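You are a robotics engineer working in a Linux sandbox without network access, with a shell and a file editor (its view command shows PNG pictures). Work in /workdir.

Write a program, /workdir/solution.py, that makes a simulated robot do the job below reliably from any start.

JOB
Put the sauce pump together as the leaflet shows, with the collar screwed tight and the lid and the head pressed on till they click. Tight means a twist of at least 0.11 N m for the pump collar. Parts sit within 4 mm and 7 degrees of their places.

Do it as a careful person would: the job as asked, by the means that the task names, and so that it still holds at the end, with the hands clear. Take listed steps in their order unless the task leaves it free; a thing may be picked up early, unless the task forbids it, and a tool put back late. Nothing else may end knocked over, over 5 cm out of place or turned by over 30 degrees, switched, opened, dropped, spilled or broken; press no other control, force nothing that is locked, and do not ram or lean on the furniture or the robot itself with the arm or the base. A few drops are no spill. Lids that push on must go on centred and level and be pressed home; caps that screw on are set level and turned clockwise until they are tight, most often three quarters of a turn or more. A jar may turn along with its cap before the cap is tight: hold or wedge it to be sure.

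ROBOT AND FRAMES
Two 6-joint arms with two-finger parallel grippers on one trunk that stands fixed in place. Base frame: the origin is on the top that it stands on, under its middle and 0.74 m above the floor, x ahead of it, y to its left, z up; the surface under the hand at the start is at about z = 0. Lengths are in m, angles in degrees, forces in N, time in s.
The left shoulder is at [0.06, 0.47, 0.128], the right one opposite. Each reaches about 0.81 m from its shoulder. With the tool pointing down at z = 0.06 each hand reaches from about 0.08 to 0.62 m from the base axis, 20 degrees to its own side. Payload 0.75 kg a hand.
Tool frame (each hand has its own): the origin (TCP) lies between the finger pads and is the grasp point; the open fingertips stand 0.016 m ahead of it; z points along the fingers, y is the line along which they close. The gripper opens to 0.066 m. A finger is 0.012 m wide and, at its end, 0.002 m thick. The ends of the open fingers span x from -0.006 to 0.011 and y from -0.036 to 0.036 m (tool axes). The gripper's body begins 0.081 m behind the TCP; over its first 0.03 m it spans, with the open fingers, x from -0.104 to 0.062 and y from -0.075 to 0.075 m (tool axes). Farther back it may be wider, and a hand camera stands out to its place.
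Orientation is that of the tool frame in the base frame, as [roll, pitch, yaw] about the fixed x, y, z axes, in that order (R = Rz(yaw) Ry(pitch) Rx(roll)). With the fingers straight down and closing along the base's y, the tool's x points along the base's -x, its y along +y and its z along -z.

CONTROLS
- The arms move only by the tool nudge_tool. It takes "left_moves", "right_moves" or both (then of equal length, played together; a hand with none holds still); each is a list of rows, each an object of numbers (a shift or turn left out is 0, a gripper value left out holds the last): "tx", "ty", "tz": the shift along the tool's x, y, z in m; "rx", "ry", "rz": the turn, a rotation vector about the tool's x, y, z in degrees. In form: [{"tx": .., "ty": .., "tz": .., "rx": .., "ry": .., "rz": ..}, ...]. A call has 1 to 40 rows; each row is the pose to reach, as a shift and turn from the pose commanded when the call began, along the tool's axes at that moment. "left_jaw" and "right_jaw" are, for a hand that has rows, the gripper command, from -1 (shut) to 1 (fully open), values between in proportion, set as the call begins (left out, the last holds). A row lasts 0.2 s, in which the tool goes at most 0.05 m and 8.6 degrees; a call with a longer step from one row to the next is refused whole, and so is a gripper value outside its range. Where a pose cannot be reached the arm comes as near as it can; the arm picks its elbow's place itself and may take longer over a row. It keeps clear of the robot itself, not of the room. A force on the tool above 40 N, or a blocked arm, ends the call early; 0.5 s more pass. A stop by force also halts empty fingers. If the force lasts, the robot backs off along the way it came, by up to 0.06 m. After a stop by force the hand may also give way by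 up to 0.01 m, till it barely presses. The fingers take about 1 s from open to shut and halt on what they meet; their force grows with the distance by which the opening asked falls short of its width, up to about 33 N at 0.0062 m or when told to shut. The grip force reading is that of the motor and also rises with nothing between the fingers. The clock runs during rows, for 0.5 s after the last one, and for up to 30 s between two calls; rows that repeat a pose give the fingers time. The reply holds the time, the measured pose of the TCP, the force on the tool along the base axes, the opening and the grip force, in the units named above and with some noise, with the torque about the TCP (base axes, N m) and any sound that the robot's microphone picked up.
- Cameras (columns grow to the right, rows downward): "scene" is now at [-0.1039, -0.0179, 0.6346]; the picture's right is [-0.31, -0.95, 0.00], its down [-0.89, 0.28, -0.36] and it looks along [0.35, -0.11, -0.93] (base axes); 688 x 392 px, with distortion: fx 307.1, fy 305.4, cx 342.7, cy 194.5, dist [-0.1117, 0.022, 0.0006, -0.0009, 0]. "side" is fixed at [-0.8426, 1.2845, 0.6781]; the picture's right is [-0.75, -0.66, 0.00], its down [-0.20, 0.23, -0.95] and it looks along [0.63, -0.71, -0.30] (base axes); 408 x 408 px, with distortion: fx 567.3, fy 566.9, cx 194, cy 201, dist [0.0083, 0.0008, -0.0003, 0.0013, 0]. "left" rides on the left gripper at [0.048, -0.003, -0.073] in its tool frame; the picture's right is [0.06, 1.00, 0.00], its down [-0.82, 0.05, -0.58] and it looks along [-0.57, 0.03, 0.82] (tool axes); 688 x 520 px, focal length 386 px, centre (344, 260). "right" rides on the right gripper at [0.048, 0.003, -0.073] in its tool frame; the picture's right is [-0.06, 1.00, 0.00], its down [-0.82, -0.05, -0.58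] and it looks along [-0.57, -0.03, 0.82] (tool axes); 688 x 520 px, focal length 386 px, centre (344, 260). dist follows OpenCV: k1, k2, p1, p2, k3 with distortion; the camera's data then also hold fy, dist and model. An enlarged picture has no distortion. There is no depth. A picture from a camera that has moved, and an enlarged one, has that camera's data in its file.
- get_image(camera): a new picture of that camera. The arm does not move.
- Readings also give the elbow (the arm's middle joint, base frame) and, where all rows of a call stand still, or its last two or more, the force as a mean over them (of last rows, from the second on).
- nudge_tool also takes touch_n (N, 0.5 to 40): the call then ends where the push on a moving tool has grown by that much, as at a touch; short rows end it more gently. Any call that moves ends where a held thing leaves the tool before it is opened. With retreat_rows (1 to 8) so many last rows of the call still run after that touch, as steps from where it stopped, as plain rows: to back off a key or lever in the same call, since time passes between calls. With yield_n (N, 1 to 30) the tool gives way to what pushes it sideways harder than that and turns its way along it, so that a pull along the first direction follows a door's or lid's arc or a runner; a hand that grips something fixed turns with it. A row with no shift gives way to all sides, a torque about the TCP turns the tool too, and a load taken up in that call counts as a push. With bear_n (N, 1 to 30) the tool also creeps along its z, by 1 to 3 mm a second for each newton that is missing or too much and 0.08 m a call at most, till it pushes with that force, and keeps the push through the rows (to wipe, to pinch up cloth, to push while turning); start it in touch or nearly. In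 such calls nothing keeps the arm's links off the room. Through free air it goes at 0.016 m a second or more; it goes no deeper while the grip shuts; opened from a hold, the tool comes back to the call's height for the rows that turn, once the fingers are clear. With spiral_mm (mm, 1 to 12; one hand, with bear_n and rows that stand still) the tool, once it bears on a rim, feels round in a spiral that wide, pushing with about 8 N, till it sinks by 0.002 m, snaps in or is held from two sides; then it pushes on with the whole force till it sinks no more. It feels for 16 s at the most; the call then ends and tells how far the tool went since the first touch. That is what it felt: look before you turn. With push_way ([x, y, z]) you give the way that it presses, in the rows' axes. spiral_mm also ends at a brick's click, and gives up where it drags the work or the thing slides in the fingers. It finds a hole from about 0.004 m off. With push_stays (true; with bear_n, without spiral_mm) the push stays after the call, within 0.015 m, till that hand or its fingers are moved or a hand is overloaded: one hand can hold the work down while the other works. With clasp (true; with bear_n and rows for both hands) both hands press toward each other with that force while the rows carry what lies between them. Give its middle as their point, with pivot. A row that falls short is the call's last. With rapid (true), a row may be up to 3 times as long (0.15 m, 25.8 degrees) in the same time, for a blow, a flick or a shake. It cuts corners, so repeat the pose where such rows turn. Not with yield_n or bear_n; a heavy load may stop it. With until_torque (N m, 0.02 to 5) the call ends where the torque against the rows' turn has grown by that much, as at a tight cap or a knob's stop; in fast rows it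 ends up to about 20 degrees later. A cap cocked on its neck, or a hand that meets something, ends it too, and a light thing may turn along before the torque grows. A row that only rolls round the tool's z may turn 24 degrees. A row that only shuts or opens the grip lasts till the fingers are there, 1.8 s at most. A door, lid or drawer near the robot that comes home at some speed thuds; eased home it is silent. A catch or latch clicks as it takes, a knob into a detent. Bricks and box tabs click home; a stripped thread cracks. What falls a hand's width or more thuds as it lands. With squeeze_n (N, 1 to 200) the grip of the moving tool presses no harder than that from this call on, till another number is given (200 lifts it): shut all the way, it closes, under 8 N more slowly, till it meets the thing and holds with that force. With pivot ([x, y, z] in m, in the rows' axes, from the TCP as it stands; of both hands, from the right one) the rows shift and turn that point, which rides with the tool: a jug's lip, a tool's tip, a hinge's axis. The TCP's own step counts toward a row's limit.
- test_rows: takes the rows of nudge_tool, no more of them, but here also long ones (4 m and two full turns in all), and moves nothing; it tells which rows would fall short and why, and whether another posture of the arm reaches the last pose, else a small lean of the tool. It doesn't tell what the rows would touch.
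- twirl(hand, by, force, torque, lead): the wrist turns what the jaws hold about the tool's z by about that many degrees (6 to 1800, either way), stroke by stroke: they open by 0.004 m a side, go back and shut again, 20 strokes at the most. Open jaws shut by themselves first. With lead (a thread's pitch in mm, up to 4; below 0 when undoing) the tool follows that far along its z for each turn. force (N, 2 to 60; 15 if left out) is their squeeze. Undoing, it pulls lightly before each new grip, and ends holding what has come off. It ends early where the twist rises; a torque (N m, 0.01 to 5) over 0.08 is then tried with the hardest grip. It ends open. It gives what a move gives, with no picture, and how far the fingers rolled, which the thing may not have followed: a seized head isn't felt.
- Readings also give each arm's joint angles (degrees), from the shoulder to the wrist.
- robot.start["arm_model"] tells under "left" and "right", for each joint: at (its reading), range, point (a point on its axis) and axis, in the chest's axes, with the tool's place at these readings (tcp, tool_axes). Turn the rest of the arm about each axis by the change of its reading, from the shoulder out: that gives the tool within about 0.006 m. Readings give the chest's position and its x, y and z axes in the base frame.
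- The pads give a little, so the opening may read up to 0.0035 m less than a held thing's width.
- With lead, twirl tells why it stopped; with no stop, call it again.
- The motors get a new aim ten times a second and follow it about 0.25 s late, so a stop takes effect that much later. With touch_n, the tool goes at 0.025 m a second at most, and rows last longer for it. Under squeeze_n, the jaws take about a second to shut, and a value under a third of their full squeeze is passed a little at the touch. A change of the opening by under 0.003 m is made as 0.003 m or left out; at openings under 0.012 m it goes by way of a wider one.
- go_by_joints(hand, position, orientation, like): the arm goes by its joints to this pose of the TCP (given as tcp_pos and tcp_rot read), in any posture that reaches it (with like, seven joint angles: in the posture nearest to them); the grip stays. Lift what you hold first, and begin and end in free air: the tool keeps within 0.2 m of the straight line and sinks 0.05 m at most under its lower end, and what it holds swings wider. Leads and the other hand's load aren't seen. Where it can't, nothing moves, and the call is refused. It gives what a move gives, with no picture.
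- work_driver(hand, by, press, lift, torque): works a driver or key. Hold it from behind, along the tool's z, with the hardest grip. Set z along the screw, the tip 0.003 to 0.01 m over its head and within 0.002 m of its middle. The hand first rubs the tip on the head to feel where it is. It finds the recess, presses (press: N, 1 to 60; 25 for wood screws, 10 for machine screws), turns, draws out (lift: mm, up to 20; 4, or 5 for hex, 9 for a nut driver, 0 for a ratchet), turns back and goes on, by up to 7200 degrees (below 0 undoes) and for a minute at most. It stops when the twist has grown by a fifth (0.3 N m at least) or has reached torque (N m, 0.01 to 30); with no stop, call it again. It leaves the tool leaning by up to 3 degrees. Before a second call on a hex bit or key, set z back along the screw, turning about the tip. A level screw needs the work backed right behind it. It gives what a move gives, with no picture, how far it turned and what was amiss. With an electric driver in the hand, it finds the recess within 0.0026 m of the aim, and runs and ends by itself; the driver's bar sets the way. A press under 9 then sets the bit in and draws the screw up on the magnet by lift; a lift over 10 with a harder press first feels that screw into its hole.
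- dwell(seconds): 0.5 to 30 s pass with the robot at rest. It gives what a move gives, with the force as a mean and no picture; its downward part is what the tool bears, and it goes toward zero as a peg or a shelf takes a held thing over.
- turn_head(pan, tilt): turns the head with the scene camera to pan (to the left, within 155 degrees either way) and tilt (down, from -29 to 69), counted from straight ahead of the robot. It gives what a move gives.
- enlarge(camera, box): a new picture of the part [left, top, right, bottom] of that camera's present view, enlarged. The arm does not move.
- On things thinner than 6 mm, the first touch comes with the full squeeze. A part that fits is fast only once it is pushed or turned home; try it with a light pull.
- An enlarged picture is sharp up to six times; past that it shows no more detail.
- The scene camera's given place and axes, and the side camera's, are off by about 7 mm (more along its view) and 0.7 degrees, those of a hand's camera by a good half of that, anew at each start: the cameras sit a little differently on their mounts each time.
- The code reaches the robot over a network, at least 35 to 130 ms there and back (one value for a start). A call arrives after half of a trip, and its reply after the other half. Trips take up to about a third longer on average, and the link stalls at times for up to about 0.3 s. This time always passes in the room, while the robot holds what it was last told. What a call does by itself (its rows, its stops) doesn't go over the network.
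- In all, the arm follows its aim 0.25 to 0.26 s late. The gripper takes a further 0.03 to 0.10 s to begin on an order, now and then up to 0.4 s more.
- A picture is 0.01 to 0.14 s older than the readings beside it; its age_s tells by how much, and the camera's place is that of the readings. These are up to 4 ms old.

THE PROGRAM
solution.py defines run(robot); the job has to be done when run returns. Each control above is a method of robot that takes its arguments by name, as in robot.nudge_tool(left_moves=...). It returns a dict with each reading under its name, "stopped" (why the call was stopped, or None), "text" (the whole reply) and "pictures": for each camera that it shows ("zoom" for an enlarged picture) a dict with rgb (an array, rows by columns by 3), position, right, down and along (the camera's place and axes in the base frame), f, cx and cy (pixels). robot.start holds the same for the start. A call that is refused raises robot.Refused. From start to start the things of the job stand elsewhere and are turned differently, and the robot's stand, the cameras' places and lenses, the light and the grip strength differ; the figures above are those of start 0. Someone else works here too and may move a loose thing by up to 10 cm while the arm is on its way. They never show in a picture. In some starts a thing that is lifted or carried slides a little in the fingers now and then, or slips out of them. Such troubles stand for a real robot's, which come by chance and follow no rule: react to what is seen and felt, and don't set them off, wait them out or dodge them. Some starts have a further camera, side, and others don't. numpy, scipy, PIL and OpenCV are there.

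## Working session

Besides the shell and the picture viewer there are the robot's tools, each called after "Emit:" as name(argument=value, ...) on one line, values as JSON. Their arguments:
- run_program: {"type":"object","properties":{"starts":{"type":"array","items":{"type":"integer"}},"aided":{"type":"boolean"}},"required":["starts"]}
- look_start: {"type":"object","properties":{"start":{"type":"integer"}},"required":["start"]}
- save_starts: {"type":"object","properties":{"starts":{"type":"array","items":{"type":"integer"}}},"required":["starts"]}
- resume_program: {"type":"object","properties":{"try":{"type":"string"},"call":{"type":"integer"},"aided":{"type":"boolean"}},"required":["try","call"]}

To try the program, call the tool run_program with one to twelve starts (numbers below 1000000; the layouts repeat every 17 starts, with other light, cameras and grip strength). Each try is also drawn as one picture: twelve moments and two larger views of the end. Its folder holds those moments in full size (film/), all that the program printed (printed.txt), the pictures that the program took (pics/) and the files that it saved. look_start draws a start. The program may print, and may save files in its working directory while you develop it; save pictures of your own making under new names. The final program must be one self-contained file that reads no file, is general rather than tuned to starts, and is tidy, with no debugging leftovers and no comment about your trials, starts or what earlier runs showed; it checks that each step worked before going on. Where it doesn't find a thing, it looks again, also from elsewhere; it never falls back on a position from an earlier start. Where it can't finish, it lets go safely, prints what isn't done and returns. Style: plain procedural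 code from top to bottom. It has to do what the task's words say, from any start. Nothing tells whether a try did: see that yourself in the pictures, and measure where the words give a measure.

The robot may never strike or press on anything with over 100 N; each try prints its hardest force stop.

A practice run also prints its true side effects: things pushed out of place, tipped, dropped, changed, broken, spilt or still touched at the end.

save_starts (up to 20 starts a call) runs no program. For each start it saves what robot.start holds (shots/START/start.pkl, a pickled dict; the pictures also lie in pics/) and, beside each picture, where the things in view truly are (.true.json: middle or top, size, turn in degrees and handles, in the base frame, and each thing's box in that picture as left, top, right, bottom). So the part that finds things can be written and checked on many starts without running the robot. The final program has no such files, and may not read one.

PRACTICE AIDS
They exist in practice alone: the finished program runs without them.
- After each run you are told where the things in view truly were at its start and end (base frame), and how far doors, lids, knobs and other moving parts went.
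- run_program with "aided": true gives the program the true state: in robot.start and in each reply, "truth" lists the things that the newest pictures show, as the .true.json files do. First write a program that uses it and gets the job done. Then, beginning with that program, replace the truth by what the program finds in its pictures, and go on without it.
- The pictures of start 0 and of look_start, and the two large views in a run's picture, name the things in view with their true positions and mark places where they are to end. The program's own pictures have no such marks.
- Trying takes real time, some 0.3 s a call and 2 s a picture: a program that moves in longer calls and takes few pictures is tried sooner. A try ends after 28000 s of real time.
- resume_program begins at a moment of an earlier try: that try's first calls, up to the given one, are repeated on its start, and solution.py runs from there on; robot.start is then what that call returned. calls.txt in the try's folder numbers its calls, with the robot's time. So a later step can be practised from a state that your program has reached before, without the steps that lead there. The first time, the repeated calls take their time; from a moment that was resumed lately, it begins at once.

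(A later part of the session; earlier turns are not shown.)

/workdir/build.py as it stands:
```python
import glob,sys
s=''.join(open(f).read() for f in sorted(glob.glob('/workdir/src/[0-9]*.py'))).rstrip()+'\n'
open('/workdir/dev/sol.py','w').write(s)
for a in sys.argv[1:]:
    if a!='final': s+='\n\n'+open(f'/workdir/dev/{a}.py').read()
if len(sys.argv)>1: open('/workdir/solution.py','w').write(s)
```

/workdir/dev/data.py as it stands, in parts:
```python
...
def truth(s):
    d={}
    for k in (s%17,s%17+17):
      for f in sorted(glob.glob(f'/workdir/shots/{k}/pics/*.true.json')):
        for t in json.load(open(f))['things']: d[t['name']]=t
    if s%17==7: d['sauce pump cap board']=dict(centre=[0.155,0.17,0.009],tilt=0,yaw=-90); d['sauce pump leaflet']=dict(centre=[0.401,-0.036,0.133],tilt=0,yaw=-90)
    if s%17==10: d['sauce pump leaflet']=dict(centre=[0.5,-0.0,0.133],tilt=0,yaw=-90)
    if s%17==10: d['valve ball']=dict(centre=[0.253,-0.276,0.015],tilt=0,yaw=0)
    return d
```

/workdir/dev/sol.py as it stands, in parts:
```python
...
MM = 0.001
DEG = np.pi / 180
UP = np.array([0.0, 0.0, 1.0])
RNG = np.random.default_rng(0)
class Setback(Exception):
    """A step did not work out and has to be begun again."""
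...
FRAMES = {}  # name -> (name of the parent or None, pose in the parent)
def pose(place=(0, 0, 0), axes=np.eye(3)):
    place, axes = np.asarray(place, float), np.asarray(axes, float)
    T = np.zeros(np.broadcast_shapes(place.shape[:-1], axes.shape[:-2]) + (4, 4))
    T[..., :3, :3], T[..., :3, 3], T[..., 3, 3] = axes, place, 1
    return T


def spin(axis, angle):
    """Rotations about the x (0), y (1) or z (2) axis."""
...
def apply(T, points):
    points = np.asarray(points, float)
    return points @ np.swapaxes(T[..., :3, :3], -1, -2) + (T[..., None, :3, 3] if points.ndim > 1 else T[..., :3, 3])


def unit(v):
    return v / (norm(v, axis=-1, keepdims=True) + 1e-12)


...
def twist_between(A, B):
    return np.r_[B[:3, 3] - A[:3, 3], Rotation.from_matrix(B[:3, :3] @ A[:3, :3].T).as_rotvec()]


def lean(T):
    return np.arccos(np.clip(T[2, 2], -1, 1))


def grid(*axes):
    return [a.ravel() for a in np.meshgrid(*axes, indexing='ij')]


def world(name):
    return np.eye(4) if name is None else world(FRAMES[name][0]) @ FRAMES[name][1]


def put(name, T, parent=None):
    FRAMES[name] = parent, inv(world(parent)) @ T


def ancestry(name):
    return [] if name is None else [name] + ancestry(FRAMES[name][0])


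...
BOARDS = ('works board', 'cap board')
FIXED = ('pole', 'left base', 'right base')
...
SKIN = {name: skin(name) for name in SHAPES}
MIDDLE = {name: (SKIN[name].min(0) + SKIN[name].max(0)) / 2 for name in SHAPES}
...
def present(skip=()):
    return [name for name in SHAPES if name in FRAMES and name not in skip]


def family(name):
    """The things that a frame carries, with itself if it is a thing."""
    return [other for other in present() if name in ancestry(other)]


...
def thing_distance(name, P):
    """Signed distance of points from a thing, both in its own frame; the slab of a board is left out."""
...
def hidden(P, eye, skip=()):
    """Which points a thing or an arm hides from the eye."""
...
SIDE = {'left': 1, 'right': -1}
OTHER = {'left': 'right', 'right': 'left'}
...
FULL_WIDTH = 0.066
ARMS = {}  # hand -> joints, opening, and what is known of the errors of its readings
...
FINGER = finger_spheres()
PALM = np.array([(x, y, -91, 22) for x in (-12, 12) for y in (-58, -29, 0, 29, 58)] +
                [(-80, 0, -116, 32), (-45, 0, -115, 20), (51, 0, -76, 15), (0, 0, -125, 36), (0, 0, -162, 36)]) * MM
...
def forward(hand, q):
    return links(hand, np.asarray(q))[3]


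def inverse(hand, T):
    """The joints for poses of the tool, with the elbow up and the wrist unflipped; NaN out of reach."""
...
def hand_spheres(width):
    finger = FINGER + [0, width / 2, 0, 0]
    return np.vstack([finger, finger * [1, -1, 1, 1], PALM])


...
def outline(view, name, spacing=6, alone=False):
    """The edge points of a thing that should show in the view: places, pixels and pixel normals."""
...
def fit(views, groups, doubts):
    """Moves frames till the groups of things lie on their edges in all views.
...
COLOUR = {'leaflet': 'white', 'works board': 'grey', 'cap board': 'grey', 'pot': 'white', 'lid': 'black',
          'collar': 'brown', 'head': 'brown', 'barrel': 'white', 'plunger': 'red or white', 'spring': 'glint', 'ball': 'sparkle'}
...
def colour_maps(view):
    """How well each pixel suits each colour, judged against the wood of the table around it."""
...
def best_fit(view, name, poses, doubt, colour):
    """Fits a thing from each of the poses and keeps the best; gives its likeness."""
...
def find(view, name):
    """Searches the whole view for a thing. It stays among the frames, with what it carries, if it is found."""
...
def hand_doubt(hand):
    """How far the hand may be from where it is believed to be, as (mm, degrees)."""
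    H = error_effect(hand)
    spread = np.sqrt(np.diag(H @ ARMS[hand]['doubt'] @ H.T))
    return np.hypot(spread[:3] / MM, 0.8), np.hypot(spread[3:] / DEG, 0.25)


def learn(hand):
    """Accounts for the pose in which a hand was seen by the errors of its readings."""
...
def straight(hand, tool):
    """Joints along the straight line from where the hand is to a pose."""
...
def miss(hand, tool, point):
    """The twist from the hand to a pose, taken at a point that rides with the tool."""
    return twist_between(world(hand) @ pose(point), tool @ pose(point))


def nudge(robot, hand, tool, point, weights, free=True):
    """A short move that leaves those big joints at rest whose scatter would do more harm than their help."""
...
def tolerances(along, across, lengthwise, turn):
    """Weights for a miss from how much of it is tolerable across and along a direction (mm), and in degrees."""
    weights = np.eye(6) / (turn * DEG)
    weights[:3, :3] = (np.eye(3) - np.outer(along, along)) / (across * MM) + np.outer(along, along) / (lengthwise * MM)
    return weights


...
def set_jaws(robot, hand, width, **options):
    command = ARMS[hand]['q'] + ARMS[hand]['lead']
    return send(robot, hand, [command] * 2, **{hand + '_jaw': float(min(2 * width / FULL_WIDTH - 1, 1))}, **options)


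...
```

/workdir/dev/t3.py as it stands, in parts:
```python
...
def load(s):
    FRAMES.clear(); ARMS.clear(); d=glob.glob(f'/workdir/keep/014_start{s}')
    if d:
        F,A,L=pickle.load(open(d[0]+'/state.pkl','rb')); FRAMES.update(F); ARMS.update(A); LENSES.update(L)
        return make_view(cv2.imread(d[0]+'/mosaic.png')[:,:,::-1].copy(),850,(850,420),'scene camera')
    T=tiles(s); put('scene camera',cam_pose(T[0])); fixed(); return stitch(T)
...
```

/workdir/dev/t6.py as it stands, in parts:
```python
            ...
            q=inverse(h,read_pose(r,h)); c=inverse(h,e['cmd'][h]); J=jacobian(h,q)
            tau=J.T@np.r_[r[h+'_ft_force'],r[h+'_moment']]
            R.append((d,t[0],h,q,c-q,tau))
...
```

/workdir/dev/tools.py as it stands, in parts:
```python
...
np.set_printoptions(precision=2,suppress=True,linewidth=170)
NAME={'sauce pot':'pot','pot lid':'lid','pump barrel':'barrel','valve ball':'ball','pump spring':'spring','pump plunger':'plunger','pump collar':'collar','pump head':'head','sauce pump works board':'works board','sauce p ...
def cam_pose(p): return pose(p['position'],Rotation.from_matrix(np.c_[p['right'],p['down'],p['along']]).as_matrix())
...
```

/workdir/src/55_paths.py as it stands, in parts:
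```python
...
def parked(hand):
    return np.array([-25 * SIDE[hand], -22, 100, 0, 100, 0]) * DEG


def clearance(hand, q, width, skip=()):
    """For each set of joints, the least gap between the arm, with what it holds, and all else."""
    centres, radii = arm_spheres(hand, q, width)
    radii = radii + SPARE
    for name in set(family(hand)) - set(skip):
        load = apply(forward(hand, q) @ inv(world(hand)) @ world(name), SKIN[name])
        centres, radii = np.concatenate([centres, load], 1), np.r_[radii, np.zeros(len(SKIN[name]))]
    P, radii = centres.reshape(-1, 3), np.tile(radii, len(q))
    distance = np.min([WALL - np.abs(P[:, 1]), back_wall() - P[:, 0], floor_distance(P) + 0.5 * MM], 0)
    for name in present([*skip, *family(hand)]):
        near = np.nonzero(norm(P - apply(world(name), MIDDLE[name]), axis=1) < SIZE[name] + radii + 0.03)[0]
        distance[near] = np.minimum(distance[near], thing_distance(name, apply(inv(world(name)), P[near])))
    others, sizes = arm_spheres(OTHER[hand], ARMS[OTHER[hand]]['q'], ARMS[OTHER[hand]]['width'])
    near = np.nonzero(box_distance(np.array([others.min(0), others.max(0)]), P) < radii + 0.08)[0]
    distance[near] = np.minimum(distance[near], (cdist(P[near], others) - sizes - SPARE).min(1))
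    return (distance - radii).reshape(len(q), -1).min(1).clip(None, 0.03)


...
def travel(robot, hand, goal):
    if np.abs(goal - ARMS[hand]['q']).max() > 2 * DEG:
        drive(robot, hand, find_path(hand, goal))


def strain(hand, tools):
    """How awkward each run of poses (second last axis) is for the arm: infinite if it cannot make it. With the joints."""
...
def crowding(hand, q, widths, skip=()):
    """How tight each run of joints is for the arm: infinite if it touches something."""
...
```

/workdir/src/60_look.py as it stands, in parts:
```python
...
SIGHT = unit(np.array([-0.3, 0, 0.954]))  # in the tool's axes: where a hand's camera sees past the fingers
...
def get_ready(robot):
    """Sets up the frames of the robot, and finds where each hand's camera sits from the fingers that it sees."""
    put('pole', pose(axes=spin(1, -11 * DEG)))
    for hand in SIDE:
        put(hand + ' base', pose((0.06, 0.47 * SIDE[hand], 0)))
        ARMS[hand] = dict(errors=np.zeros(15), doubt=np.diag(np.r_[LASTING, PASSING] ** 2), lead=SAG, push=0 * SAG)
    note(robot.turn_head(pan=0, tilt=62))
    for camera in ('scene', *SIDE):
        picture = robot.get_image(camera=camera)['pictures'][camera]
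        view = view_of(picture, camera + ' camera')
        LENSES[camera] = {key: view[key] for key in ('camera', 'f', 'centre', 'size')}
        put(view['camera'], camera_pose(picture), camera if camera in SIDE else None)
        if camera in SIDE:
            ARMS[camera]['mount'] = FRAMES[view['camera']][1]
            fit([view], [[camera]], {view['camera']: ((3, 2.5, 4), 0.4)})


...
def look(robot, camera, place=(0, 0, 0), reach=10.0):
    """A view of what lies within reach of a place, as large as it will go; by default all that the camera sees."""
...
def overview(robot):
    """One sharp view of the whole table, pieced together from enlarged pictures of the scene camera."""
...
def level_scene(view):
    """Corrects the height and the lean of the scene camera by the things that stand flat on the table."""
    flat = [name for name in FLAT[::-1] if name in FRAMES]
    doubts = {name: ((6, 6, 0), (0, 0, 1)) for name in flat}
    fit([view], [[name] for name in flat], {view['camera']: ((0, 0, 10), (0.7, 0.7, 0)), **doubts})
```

```bash
cd /workdir && sed -i 's/floor_distance(P) + 0.5 \* MM/floor_distance(P) + 1.5 * MM/' src/55_paths.py && cat >> src/60_look.py <<'EOF'
def observe(views, name, doubts):
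    """Fits a thing, the pot and the boards to fresh views and learns where the hands are. Gives the thing's qualities."""
    hands = [hand for hand in SIDE if hand in ancestry(name) or any(hand in ancestry(view['camera']) for view in views)]
    anchors = [other for other in ('pot', *BOARDS) if other in FRAMES and other != name]
    groups = [[other for other in family(anchor) if other not in family(name)] for anchor in anchors]
    doubts = {**{anchor: ((1.5, 1.5, 0), (0, 0, 0.5 * (anchor != 'pot'))) for anchor in anchors},
              **{hand: hand_doubt(hand) for hand in hands}, 'scene camera': (0.5, 0.05), **doubts}
    quality = fit(views, groups + [family(name)], doubts)
    for hand in hands:
        learn(hand)
    return np.nan_to_num(quality[:, -1])


def post_camera(robot, hand, place, distances, elevations, prefer=lambda eyes: 0.0):
    """Takes a hand to where its camera has a clear sight of a place from one of the distances and elevations."""
    distance, elevation, azimuth, roll = grid(distances, np.array(elevations) * DEG, np.arange(0, 360, 12) * DEG,
                                              np.array([-30, 0, 30, 150, 180, 210]) * DEG)
    facing = spin(2, azimuth) @ spin(1, np.pi / 2 + elevation) @ spin(2, roll)
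    eyes = place - distance[:, None] * facing[:, :, 2]
    axes = facing @ spin(1, -np.arcsin(SIGHT[0]))
    cost, q = strain(hand, pose(eyes - axes @ ARMS[hand]['mount'][:3, 3], axes)[:, None])
    cost = cost + prefer(eyes) + 0.1 * norm(np.nan_to_num(q[:, 0] - ARMS[hand]['q']), axis=1)
    for i in np.argsort(cost)[:min(300, np.isfinite(cost).sum())]:
        if clearance(hand, q[i], ARMS[hand]['width'])[0] > 0.025 and not hidden(place[None], eyes[i], (hand, *family('pot')))[0]:
            travel(robot, hand, q[i, 0])
            return True
    return False


def park(robot):
    for hand in sorted(SIDE, key=lambda hand: -world(hand)[2, 3]):
        travel(robot, hand, parked(hand))


def is_there(view, name):
    """Whether a known thing still lies where it did, as far as the view can tell."""
    before = world(name)
    if sum(len(outline(view, other)[0]) for other in family(name)) < 0.5 * len(outline(view, name, alone=True)[0]):
        return True
    colour = colour_maps(view)[COLOUR[name]]
    if best_fit(view, name, [before], ((1.5, 1.5, 0), 0 if name in ('pot', 'ball') else 1), colour) < 0.25:
        put(name, before)
        return False
    return True


def survey(robot):
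    """Clears the view and brings the places of all loose things up to date."""
    park(robot)
    view = overview(robot)
    first = 'pot' not in FRAMES
    loose = [name for name in COLOUR if FRAMES.get(name, (None,))[0] is None]
    lost = [name for name in loose if name not in FRAMES or not is_there(view, name)]
    for name in set(lost) & set(FRAMES) - {'pot'}:
        del FRAMES[name]
    for name in lost:
        find(view, name)
        if name == 'pot' and first:
            level_scene(view)


EOF
cat > src/70_grasp.py <<'EOF'
# ---------------------------------------------------------------- choosing grasps

# In the leaflet's order: what a part goes onto, the heights on that and on the part that meet first, and how far
# the part then goes down (mm).
FITS = {'lid': ('pot', 118, 0, 14), 'barrel': ('lid', 40, 0, 115.7), 'ball': ('barrel', 130, -6.5, 118),
        'spring': ('barrel', 130, 0, 118), 'plunger': ('barrel', 130, 0, 43), 'collar': ('plunger', 100, 32, 57),
        'head': ('plunger', 100, 0, 14)}
INNER = ('barrel', 'ball', 'spring', 'plunger')
PRESSED = ('lid', 'head')
# The cylinders by which a part may be held: radius, lowest and highest point, and heights to aim at (mm).
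GRIPS = {'lid': [(20, 19, 39, (27, 31, 35))], 'ball': [(6.5, 0, 0, (0,))],
         'barrel': [(14.5, 119, 129.5, (123, 126, 129)), (14.5, 70, 115, (88, 96, 102))],
         'spring': [(10.2, 0.5, 74.5, (5, 11, 25, 50, 64, 70))], 'plunger': [(6, 25, 98, (65, 80, 90))],
         'collar': [(24.8, 1, 33.5, (8, 17, 26))], 'head': [(19, 16.5, 27.5, (20, 23, 26)), (10.8, 1, 14, (4, 7))]}
PAD_MIDDLE = 4 * MM  # along the tool's x
STANDOFF = 0.045
GRASPS = {}


def grasps(name):
    """All sound ways to hold a part: the tool's poses in its frame, the widths, the points held, and the costs."""
    if name not in GRASPS:
        rows = []
        for radius, low, high, heights in GRIPS[name]:
            height, tilt, depth = grid(np.array(heights) * MM, np.arange(-165, 181, 15) * DEG, np.array([12.5, 11, 6, 0]) * MM)
            tools = pose(height[:, None] * UP, spin(1, np.pi - tilt)) @ pose(-depth[:, None] * UP - [PAD_MIDDLE, 0, 0])
            x, _, z = apply(inv(tools), np.arange(low, high + 0.1, 0.5)[:, None] * MM * UP).transpose(2, 0, 1) / MM
            on_pad = (z > -12) & (z < 14) & (x > -0.17 * (15.7 - z)) & (x < 8.5 + 0.24 * (15.7 - z))
            length = on_pad.sum(1) / 2 + 10 * (name == 'ball')
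            cost = 5 / (length + 0.1) + 4 / (15.7 - np.where(on_pad, z, 15).min(1)) + 0.6 * np.abs(tilt) * (name in PRESSED)
            for turn in pose(axes=spin(2, np.arange(0, 360, 15) * DEG)):
                spheres = hand_spheres((2 * radius + 3) * MM)
                if name == 'head' or not turn[1, 0] and turn[0, 0] > 0:
                    gap = thing_distance(name, apply(turn @ tools, spheres[:, :3]).reshape(-1, 3)).reshape(len(tools), -1)
                    sound = ((gap - spheres[:, 3]).min(1) > 1.3 * MM) & (length >= 5)
                rows.append((turn @ tools[sound], np.full(sound.sum(), 2 * radius * MM), height[sound], cost[sound]))
        GRASPS[name] = [np.concatenate(column) for column in zip(*rows)]
    return GRASPS[name]


def opening(width):
    return np.minimum(width + 0.015, FULL_WIDTH)


def seat(name, depth):
    """The upright pose of a part that has gone a depth past the first meeting with what it goes onto."""
    guide, mouth, nose, way = FITS[name]
    place = apply(world(guide), mouth * MM * UP)
    share = np.clip(np.asarray(depth)[..., None] / (way * MM), 0, 1)
    aside = (world('pot')[:3, 3] - place) * [1, 1, 0]
    return pose(place + share * aside - (nose * MM + np.asarray(depth)[..., None]) * UP, world('pot')[:3, :3])


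def hover_depth(name):
    return SKIN[name][:, 2].min() - FITS[name][2] * MM - 0.025


def turns(name):
    """The ways in which a part may be turned from its upright pose without any difference to the job."""
    if name == 'ball':
        azimuth, tilt, roll = grid(np.arange(0, 360, 30) * DEG, np.array([0, 15, 30, 45]) * DEG, np.arange(0, 360, 30) * DEG)
        return pose(axes=spin(2, azimuth) @ spin(1, tilt) @ spin(2, roll - azimuth))[(tilt > 0) | (azimuth == 0)]
    about = pose(axes=spin(2, np.arange(0, 1 if name == 'head' else 360, 15) * DEG))
    return np.concatenate([about, about @ pose(0.075 * UP, spin(0, np.pi))]) if name == 'spring' else about


def placings(hand, name, grasp, width):
    """For a grasp and each of the part's turns: the cost of putting the part in, and the depth at which it is let go."""
    _, _, nose, way = FITS[name]
    tools = turns(name) @ grasp
    tips = hand_spheres(width)[np.r_[:15, len(FINGER):len(FINGER) + 15]]
    room = (apply(tools, tips[:, :3])[..., 2] - tips[:, 3]).min(1) - (nose + 1.5) * MM
    depth = np.minimum(room if name in INNER else np.inf, np.full(len(tools), way * MM))
    release = seat(name, depth) @ tools
    cost, q = strain(hand, np.stack([seat(name, hover_depth(name)) @ tools, release, release @ pose(-STANDOFF * UP)], 1))
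    cost = cost + (way * MM - depth - (0.11 if name == 'ball' else 0)) / 0.02
    able = np.isfinite(cost)
    if able.any():
        cost[able] += crowding(hand, q[able], width + 0.008, (name, 'barrel') if name == 'ball' else (name,))
    return cost, depth


def placing_cost(hand, name, index, known):
    """The least cost of putting a part in with one of its grasps; those that differ only by a turn share it."""
    tools, widths, heights, _ = grasps(name)
    key = hand, index if name == 'head' else (*tools[index, 2].round(4), widths[index])
    if key not in known:
        known[key] = placings(hand, name, tools[index], widths[index])[0].min()
    return known[key]


def picking_costs(hand, name):
    """The cost of taking a part from where it lies with each of its grasps."""
    tools, widths, _, cost = grasps(name)
    tools = world(name) @ tools
    effort, q = strain(hand, np.stack([tools @ pose(-STANDOFF * UP), tools, pose(STANDOFF * UP) @ tools], 1))
    cost = cost + effort + 0.15 * norm(np.nan_to_num(q[:, 0] - ARMS[hand]['q']), axis=1).clip(None, 1)
    palms = apply(tools, PALM[:, :3])[..., 2] - PALM[:, 3]
    cost[palms.min(1) < 0.004] = np.inf
    able = np.isfinite(cost)
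    if able.any():
        cost[able] += crowding(hand, q[able], opening(widths[able]))
    return cost


def choose_grasp(name, hands):
    """The hand and the grasp with which a part is best taken and put in; None if no one grasp does both."""
    best, known = (np.inf, None), {}
    for hand in hands:
        costs = picking_costs(hand, name)
        for index in np.argsort(costs)[:np.isfinite(costs).sum()]:
            if costs[index] + 0.3 > best[0]:
                break
            best = min(best, (costs[index] + placing_cost(hand, name, index, known), (hand, index)), key=lambda pair: pair[0])
    return best[1]


EOF
cat > src/80_steps.py <<'EOF'
# ---------------------------------------------------------------- taking and putting in

IN_FINGERS = (1.5, 0.3, 1.5), (0.7, 3, 0.7)  # how far a held part may have slid, along and about the tool's axes


def holder(name):
    return next((hand for hand in SIDE if name in FRAMES and hand in ancestry(name)), None)


def looseness(name, scale=1.0):
    """The frame in which a part may have moved, with the doubt of its pose."""
    hand = holder(name)
    mm, degrees = IN_FINGERS if hand else ((2.5, 2.5, 0.7), 3)
    return {hand + ' grip' if hand else name: (scale * np.array(mm), scale * np.array(degrees) * (name != 'ball'))}


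def sight(robot, hand, name):
    """Makes sure of a part's pose with the camera of a hand that is near it."""
    view = look(robot, hand)
    for scale in (1, 2.5):
        if observe([view], name, looseness(name, scale))[0] > 0.3:
            return
    raise Setback(f'the {name} is not where it was')


def close_on(robot, hand, name, index):
    """From the standoff, goes in to a grasp and shuts the fingers on the part."""
    grasp, width, height, _ = (column[index] for column in grasps(name))
    point = apply(inv(grasp), height * UP)
    for fresh in (False, True):
        if fresh:
            sight(robot, hand, name)
        tool = world(name) @ grasp
        settle(robot, hand, tool, point, tolerances(tool[:3, 2], 1.0 if fresh else 2, 1.0 if fresh else 3, 2))
    set_jaws(robot, hand, 0, squeeze_n=12 if name == 'ball' else 200)
    if not -0.005 < ARMS[hand]['width'] - width < 0.003:
        raise Setback(f'the fingers did not close on the {name}')
    point = apply(inv(world(hand)) @ world(name), height * UP)
    put(hand + ' grip', world(hand) @ pose(point), hand)
    put(name, world(name), hand + ' grip')
    put(hand + ' grip', world(hand) @ pose(point * [1, 0, 1]), hand)


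def fetch(robot, name):
    """Picks a part up from where it lies."""
    hands = SIDE
    for looked in (False, True, True, True):
        choice = choose_grasp(name, hands)
        if choice is None:
            raise Setback(f'no grasp of the {name} is within reach')
        hand, index = choice
        standoff = world(name) @ grasps(name)[0][index] @ pose(-STANDOFF * UP)
        gap = twist_between(world(hand), standoff)
        if looked and norm(gap[:3]) < 0.02 and norm(gap[3:]) < 10 * DEG:
            break
        travel(robot, hand, inverse(hand, standoff))
        sight(robot, hand, name)
        hands = [hand]
    set_jaws(robot, hand, opening(grasps(name)[1][index]))
    settle(robot, hand, world(name) @ grasps(name)[0][index] @ pose(-0.8 * STANDOFF * UP), 0 * UP, tolerances(UP, 3, 3, 3))
    close_on(robot, hand, name, index)
    drive(robot, hand, straight(hand, pose(STANDOFF * UP) @ world(hand)), 0.008)
    sight(robot, hand, name)


def views_of_mouth(robot, name, cameras, reach=0.06):
    place = apply(seat(name, 0.0), FITS[name][2] * MM * UP)
    return [look(robot, camera, place, reach + 0.03 * (name == 'lid')) for camera in cameras]


def post_viewer(robot, hand, name):
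    """Sets a free hand to watch the place of a part from the side; gives the cameras that now see it."""
    place = apply(seat(name, -0.005), FITS[name][2] * MM * UP)
    ahead = unit((place - world('scene camera')[:3, 3]) * [1, 1, 0])
    posted = post_camera(robot, hand, place, (0.19, 0.24), (15, 25, 35), lambda eyes: 0.8 * np.abs(unit(eyes - place) @ ahead))
    return ['scene', OTHER[hand]] + [hand] * posted


def press(robot, hand, most):
    """Pushes straight down ever harder till there is a click."""
    start = world(hand)
    for push in np.linspace(6, most, 8):
        tool = pose(np.r_[start[:2, 3], world(hand)[2, 3]], start[:3, :3])
        if 'click' in drive(robot, hand, [inverse(hand, tool)], push=push, free=False)['text']:
            break
    drive(robot, hand, [ARMS[hand]['q']], free=False)


def back_off(robot, hand, distance=STANDOFF):
    drive(robot, hand, straight(hand, world(hand) @ pose(-distance * UP)), 0.012)


def insert(robot, name):
    """Lines a held part up with its place, lowers it and lets go."""
    hand, (guide, _, nose, way) = holder(name), FITS[name]
    width = ARMS[hand]['width']
    cost, depths = placings(hand, name, inv(world(name)) @ world(hand), width)
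    if np.isinf(cost.min()):
        raise Setback(f'the {name} cannot be put in as it is held')
    turn, last = turns(name)[cost.argmin()], depths[cost.argmin()]

    def aim(depth):
        """The pose of the tool for a depth of the part, and the part's nose in the tool's frame."""
        upright = inv(world(hand)) @ world(name) @ inv(turn)
        return seat(name, depth) @ inv(upright), apply(upright, nose * MM * UP)

    def check():
        doubts = {guide: ((0.5, 0.5, 0.7), (0.2, 0.2, 0))} if guide != 'pot' else {}
        if observe(views_of_mouth(robot, name, cameras), name, {**doubts, **looseness(name)}).max() < 0.3:
            raise Setback(f'the {name} is not seen in the fingers')

    travel(robot, hand, inverse(hand, aim(hover_depth(name))[0]))
    cameras = post_viewer(robot, OTHER[hand], name)
    check()
    settle(robot, hand, *aim(hover_depth(name) + 0.016), tolerances(UP, 1.5, 2.5, 1.5))
    for _ in range(4):
        check()
        off = norm(miss(hand, *aim(-0.003))[:2])
        near = miss(hand, *aim(-0.003))[2] > -0.004
        settle(robot, hand, *aim(-0.003), tolerances(UP, 0.6, 2, 1.5))
        if near and off < 0.0015:
            break
    for depth in np.minimum(np.r_[0.005, np.arange(0.025, last + 0.02, 0.025), last], last)[:2 + int((last - 0.005) / 0.025)]:
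        if depth > 0.03:
            check()
        if depth < 0.01:
            nudge(robot, hand, *aim(depth), tolerances(UP, 0.4, 2, 2), free=False)
        else:
            drive(robot, hand, straight(hand, aim(depth)[0]), 0.005, free=False)
        if miss(hand, *aim(depth))[2] < -0.005 and depth < (way - 8) * MM:
            raise Setback(f'the {name} does not go in')
    if name in PRESSED:
        press(robot, hand, 30)
    put(name, seat(name, way * MM) @ turn, 'lid' if name == 'collar' else guide)
    set_jaws(robot, hand, width + 0.008)
    back_off(robot, hand)
    if name not in ('ball', 'spring'):
        observe(views_of_mouth(robot, name, cameras), name, {name: ((0.7, 0.7, 3), (1, 1, 3 * (name == 'head')))})


EOF
cat > src/90_run.py <<'EOF'
# ---------------------------------------------------------------- the job

def run(robot):
    get_ready(robot)
    for hand in SIDE:
        drive(robot, hand, [parked(hand)])
    survey(robot)
    for hand in SIDE:
        post_camera(robot, hand, apply(world('pot'), 0.06 * UP), (0.33,), (45, 55, 65))
        observe([look(robot, hand)], 'pot', {})
    for name in FITS:
        survey(robot)
        fetch(robot, name)
        insert(robot, name)
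EOF
cat > dev/dbg.py <<'EOF'
import pickle,time,sys,os,copy,traceback,functools
np.set_printoptions(precision=1,suppress=True,linewidth=200)
_LOG=open('log.txt','w'); _T0=time.time(); _S=dict(clock=0,n=0,calls=0,truth={},depth=0,pics=[])
_NAME={'sauce pot':'pot','pot lid':'lid','pump barrel':'barrel','valve ball':'ball','pump spring':'spring','pump plunger':'plunger','pump collar':'collar','pump head':'head'}
def _log(*a): print('%4.0f/%4.0f c%d'%(_S['clock'],time.time()-_T0,_S['calls']),' '*_S['depth'],*a,file=_LOG,flush=True)
def _short(v):
    if isinstance(v,(str,bool,int,np.integer)) or v is None: return str(v)
    if isinstance(v,float): return '%.3f'%v
    if isinstance(v,(tuple,list)) and len(v)<4: return '('+','.join(_short(x) for x in v)+')'
    return '_'
def _trace(n):
    f=globals().get(n)
    if f is None: return
    def g(*a,**k):
        _log(n,*[s for s in map(_short,a) if s!='_']); _S['depth']+=1; t=time.process_time()
        try: r=f(*a,**k)
        except Setback as e:
            if not getattr(e,'seen',0): _log('!! SETBACK',e); e.seen=1
            raise
        finally: _S['depth']-=1
        if r is not None and _short(r)!='_': _log(' ->',n,_short(r),'cpu %.1f'%(time.process_time()-t))
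        return r
    globals()[n]=g
for _n in 'survey fetch insert close_on press choose_grasp find post_camera hand_over plan_handover hunt screw_collar read_label recover look_into_barrel press_home is_seated set_down install locate'.split(): _trace(_n)
def _overlay(v,names,q):
    im=(255*(v['rgb'][:,:,::-1]/255.)**0.75).astype(np.uint8).copy()
    for n in names:
        for p in outline(v,n,9)[1]: cv2.circle(im,tuple(int(a) for a in p*8),8,(0,255,0),-1,cv2.LINE_AA,3)
    cv2.putText(im,v['camera']+' '+q,(4,14),0,0.5,(0,255,255)); out=np.zeros((520,688,3),np.uint8); out[:im.shape[0],:im.shape[1]]=im[:520,:688]; return out
_observe=observe
def observe(views,name,doubts):
    before={k:world(k) for k in FRAMES}; _S['n']+=1; t=time.process_time()
    pickle.dump((dict(FRAMES),copy.deepcopy(ARMS),[(v['camera'],v['f'],v['centre'],cv2.imencode('.jpg',v['rgb'],[1,93])[1]) for v in views],name,doubts),open('o%03d.pkl'%_S['n'],'wb'))
    q=_observe(views,name,doubts); t=time.process_time()-t
    mv=lambda k:(lambda w:'%s %s %.1f'%(k,w[:3]*1000,norm(w[3:])/DEG))(twist_between(before[k]@pose(MIDDLE.get(k,0*UP)),world(k)@pose(MIDDLE.get(k,0*UP))))
    _log('obs',_S['n'],name,np.round(q*100).astype(int),'|',' | '.join(mv(k) for k in dict.fromkeys((name,'left','right','pot')) if norm(before[k]-world(k))>1e-5),'cpu %.1f'%t)
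    st=RNG.bit_generator.state
    cv2.imwrite('o%03d.jpg'%_S['n'],np.hstack([_overlay(v,present(FIXED),'%d %s %.2f'%(_S['n'],name,x)) for v,x in zip(views,q)]),[1,80])
    return q
_settle=settle
def settle(robot,hand,tool,point,weights):
    c=_S['calls']; e=miss(hand,tool,point); _settle(robot,hand,tool,point,weights); f=miss(hand,tool,point)
    _log('settle',hand,e[:3]*1000,'%.1f'%(norm(e[3:])/DEG),'->',f[:3]*1000,'%.1f'%(norm(f[3:])/DEG),'in',_S['calls']-c)
_drive=drive
def drive(robot,hand,path,pace=0.033,push=0.0,free=True):
    a=world(hand); r=_drive(robot,hand,path,pace,push,free); g=forward(hand,path[-1])
    if not free or pace>0.03: _log('drive',hand,'n%d'%len(path),'push %.0f'%push,'want',(g-a)[:3,3]*1000,'short',(g-world(hand))[:3,3]*1000,'F',r[hand+'_ft_force'],'w %.1f'%(r[hand+'_width']*1000),*(['q',np.degrees(path[-1]).round()] if free else []))
    return r
class _Robot:
    def __init__(s,r): s.r=r; s.start=r.start; s.Refused=r.Refused
    def __getattr__(s,n):
        def call(**k):
            r=getattr(s.r,n)(**k); _S['calls']+=1; _S['clock']=r.get('clock',_S['clock'])
            for t in r.get('truth',()):
                if t['name'] in _NAME:
                    m=_NAME[t['name']]; o=_S['truth'].get(m); _S['truth'][m]=t
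                    if not (m in FRAMES and holder(m)) and (o is None or norm(np.subtract(o['centre'],t['centre']))>0.0015 or abs(o['tilt']-t['tilt'])>1.5 or abs(o['yaw']-t['yaw'])>3) and _S['calls']>20: _log('   truth',m,t['centre'],'yaw',t['yaw'],'tilt',t['tilt'])
            extra=[l for l in r.get('text','').split('\n') if n not in('enlarge','get_image') and l and not l.startswith(('clock','left_','right_','chest','head pan','left joints','right joints'))]
            if extra or r.get('stopped'): _log('   TEXT',n,extra,r.get('stopped'))
            if any(x.endswith('_jaw') for x in k): _log('jaws',{x:round(v,2) for x,v in k.items() if not x.endswith('moves')},r['left_width'],r['right_width'])
            return r
        return call
_run=run
def run(robot):
    try: _run(_Robot(robot))
    except Exception: _log(traceback.format_exc()); print(traceback.format_exc()[-400:])
    _log('END'); print('real %.0f s, cpu %.0f s'%(time.time()-_T0,time.process_time()))
EOF
python3 build.py dbg && cat > dev/t9.py <<'EOF'
from t3 import *
for s in map(int,sys.argv[1:]):
    v=load(s)
    for n in COLOUR:
        find(v,n)
        if n=='pot': level_scene(v)
    for n in FITS:
        t=time.time()
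        if n in FRAMES:
            c=choose_grasp(n,SIDE)
            if c:
                h,i=c; G,w,hh,co=(a[i] for a in grasps(n)); pc,d=placings(h,n,G,w); T=world(n)@G; P=turns(n)[pc.argmin()]@G
                print(s,n,len(grasps(n)[0]),h,'theta %.0f h %.0f depth %.1f | pick tilt %.0f cost %.2f/%.2f | place tilt %.0f cost %.2f drop %.0f  %.1fs'%(180-np.degrees(lean(G)),hh*1000,apply(inv(G),hh*UP)[2]*1000,180-np.degrees(lean(T)),co,picking_costs(h,n)[i],180-np.degrees(lean(P)),pc.min(),FITS[n][3]-d[pc.argmin()]*1000,time.time()-t))
            else: print(s,n,'NONE %.1fs'%(time.time()-t))
        put(n,seat(n,FITS[n][3]*MM),FITS[n][0])
EOF
python3 dev/t9.py 34 37 38 41
```

```text
34 lid 2304 left theta 15 h 35 depth 6.0 | pick tilt 15 cost 0.85/1.47 | place tilt 15 cost 0.33 drop 0  0.7s
34 barrel 3696 right theta 15 h 126 depth 11.0 | pick tilt 15 cost 1.20/2.02 | place tilt 15 cost 0.65 drop -0  1.1s
34 spring 13680 right theta 60 h 70 depth 11.0 | pick tilt 30 cost 1.05/1.89 | place tilt 60 cost 4.33 drop 56  1.6s
34 plunger 5784 right theta 15 h 80 depth 6.0 | pick tilt 15 cost 0.34/0.88 | place tilt 15 cost 0.31 drop 0  1.8s
34 collar 6912 left theta 30 h 17 depth 6.0 | pick tilt 29 cost 0.37/1.07 | place tilt 30 cost 0.41 drop 0  1.3s
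34 head NONE 1.2s
37 lid 2304 left theta 0 h 35 depth 6.0 | pick tilt 1 cost 0.71/1.30 | place tilt 0 cost 0.36 drop 0  0.8s
37 barrel 3696 left theta 75 h 129 depth 6.0 | pick tilt 20 cost 1.16/2.04 | place tilt 75 cost 0.74 drop -0  0.7s
37 ball 2304 right theta 0 h 0 depth 11.0 | pick tilt 0 cost 1.32/2.37 | place tilt 15 cost 0.68 drop 119  0.8s
37 spring 13680 right theta 90 h 70 depth 11.0 | pick tilt 2 cost 1.37/2.24 | place tilt 90 cost 3.85 drop 60  1.7s
37 plunger 5784 right theta 15 h 80 depth 6.0 | pick tilt 15 cost 0.34/0.88 | place tilt 15 cost 0.31 drop 0  1.7s
37 collar 6912 left theta 30 h 17 depth 6.0 | pick tilt 30 cost 0.37/1.08 | place tilt 30 cost 0.41 drop 0  1.1s
37 head NONE 0.6s
38 lid 2304 left theta 0 h 35 depth 6.0 | pick tilt 0 cost 0.71/1.30 | place tilt 0 cost 0.27 drop 0  0.7s
38 barrel 3696 right theta 90 h 102 depth 0.0 | pick tilt 23 cost 0.59/1.37 | place tilt 90 cost 2.79 drop 26  0.8s
38 ball 2304 right theta 30 h 0 depth 12.5 | pick tilt 30 cost 1.72/2.99 | place tilt 15 cost 0.60 drop 117  0.7s
38 spring 13680 right theta 90 h 5 depth 11.0 | pick tilt 2 cost 1.37/2.00 | place tilt 90 cost 3.85 drop 60  1.0s
38 plunger 5784 right theta 15 h 80 depth 6.0 | pick tilt 15 cost 0.34/0.86 | place tilt 15 cost 0.33 drop 0  1.6s
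38 collar 6912 left theta 30 h 17 depth 6.0 | pick tilt 18 cost 0.37/1.06 | place tilt 30 cost 0.43 drop 0  1.0s
38 head 4771 left theta 15 h 23 depth 0.0 | pick tilt 15 cost 0.79/1.63 | place tilt 15 cost 0.33 drop 0  0.8s
41 lid 2304 left theta 0 h 35 depth 6.0 | pick tilt 1 cost 0.71/1.33 | place tilt 0 cost 0.27 drop 0  0.7s
41 barrel 3696 right theta 75 h 129 depth 6.0 | pick tilt 20 cost 1.06/1.96 | place tilt 75 cost 0.76 drop -0  0.7s
41 ball 2304 right theta 0 h 0 depth 11.0 | pick tilt 0 cost 1.32/2.38 | place tilt 0 cost 0.67 drop 118  0.8s
41 spring 13680 right theta 75 h 5 depth 11.0 | pick tilt 16 cost 1.16/1.86 | place tilt 105 cost 4.02 drop 64  2.4s
41 plunger 5784 right theta 15 h 80 depth 6.0 | pick tilt 16 cost 0.34/0.92 | place tilt 15 cost 0.31 drop 0  1.9s
41 collar 6912 left theta 30 h 17 depth 6.0 | pick tilt 20 cost 0.37/1.13 | place tilt 30 cost 0.43 drop 0  1.0s
41 head 4771 right theta 0 h 23 depth 0.0 | pick tilt 1 cost 0.63/1.33 | place tilt 0 cost 0.39 drop 0  0.8s
```

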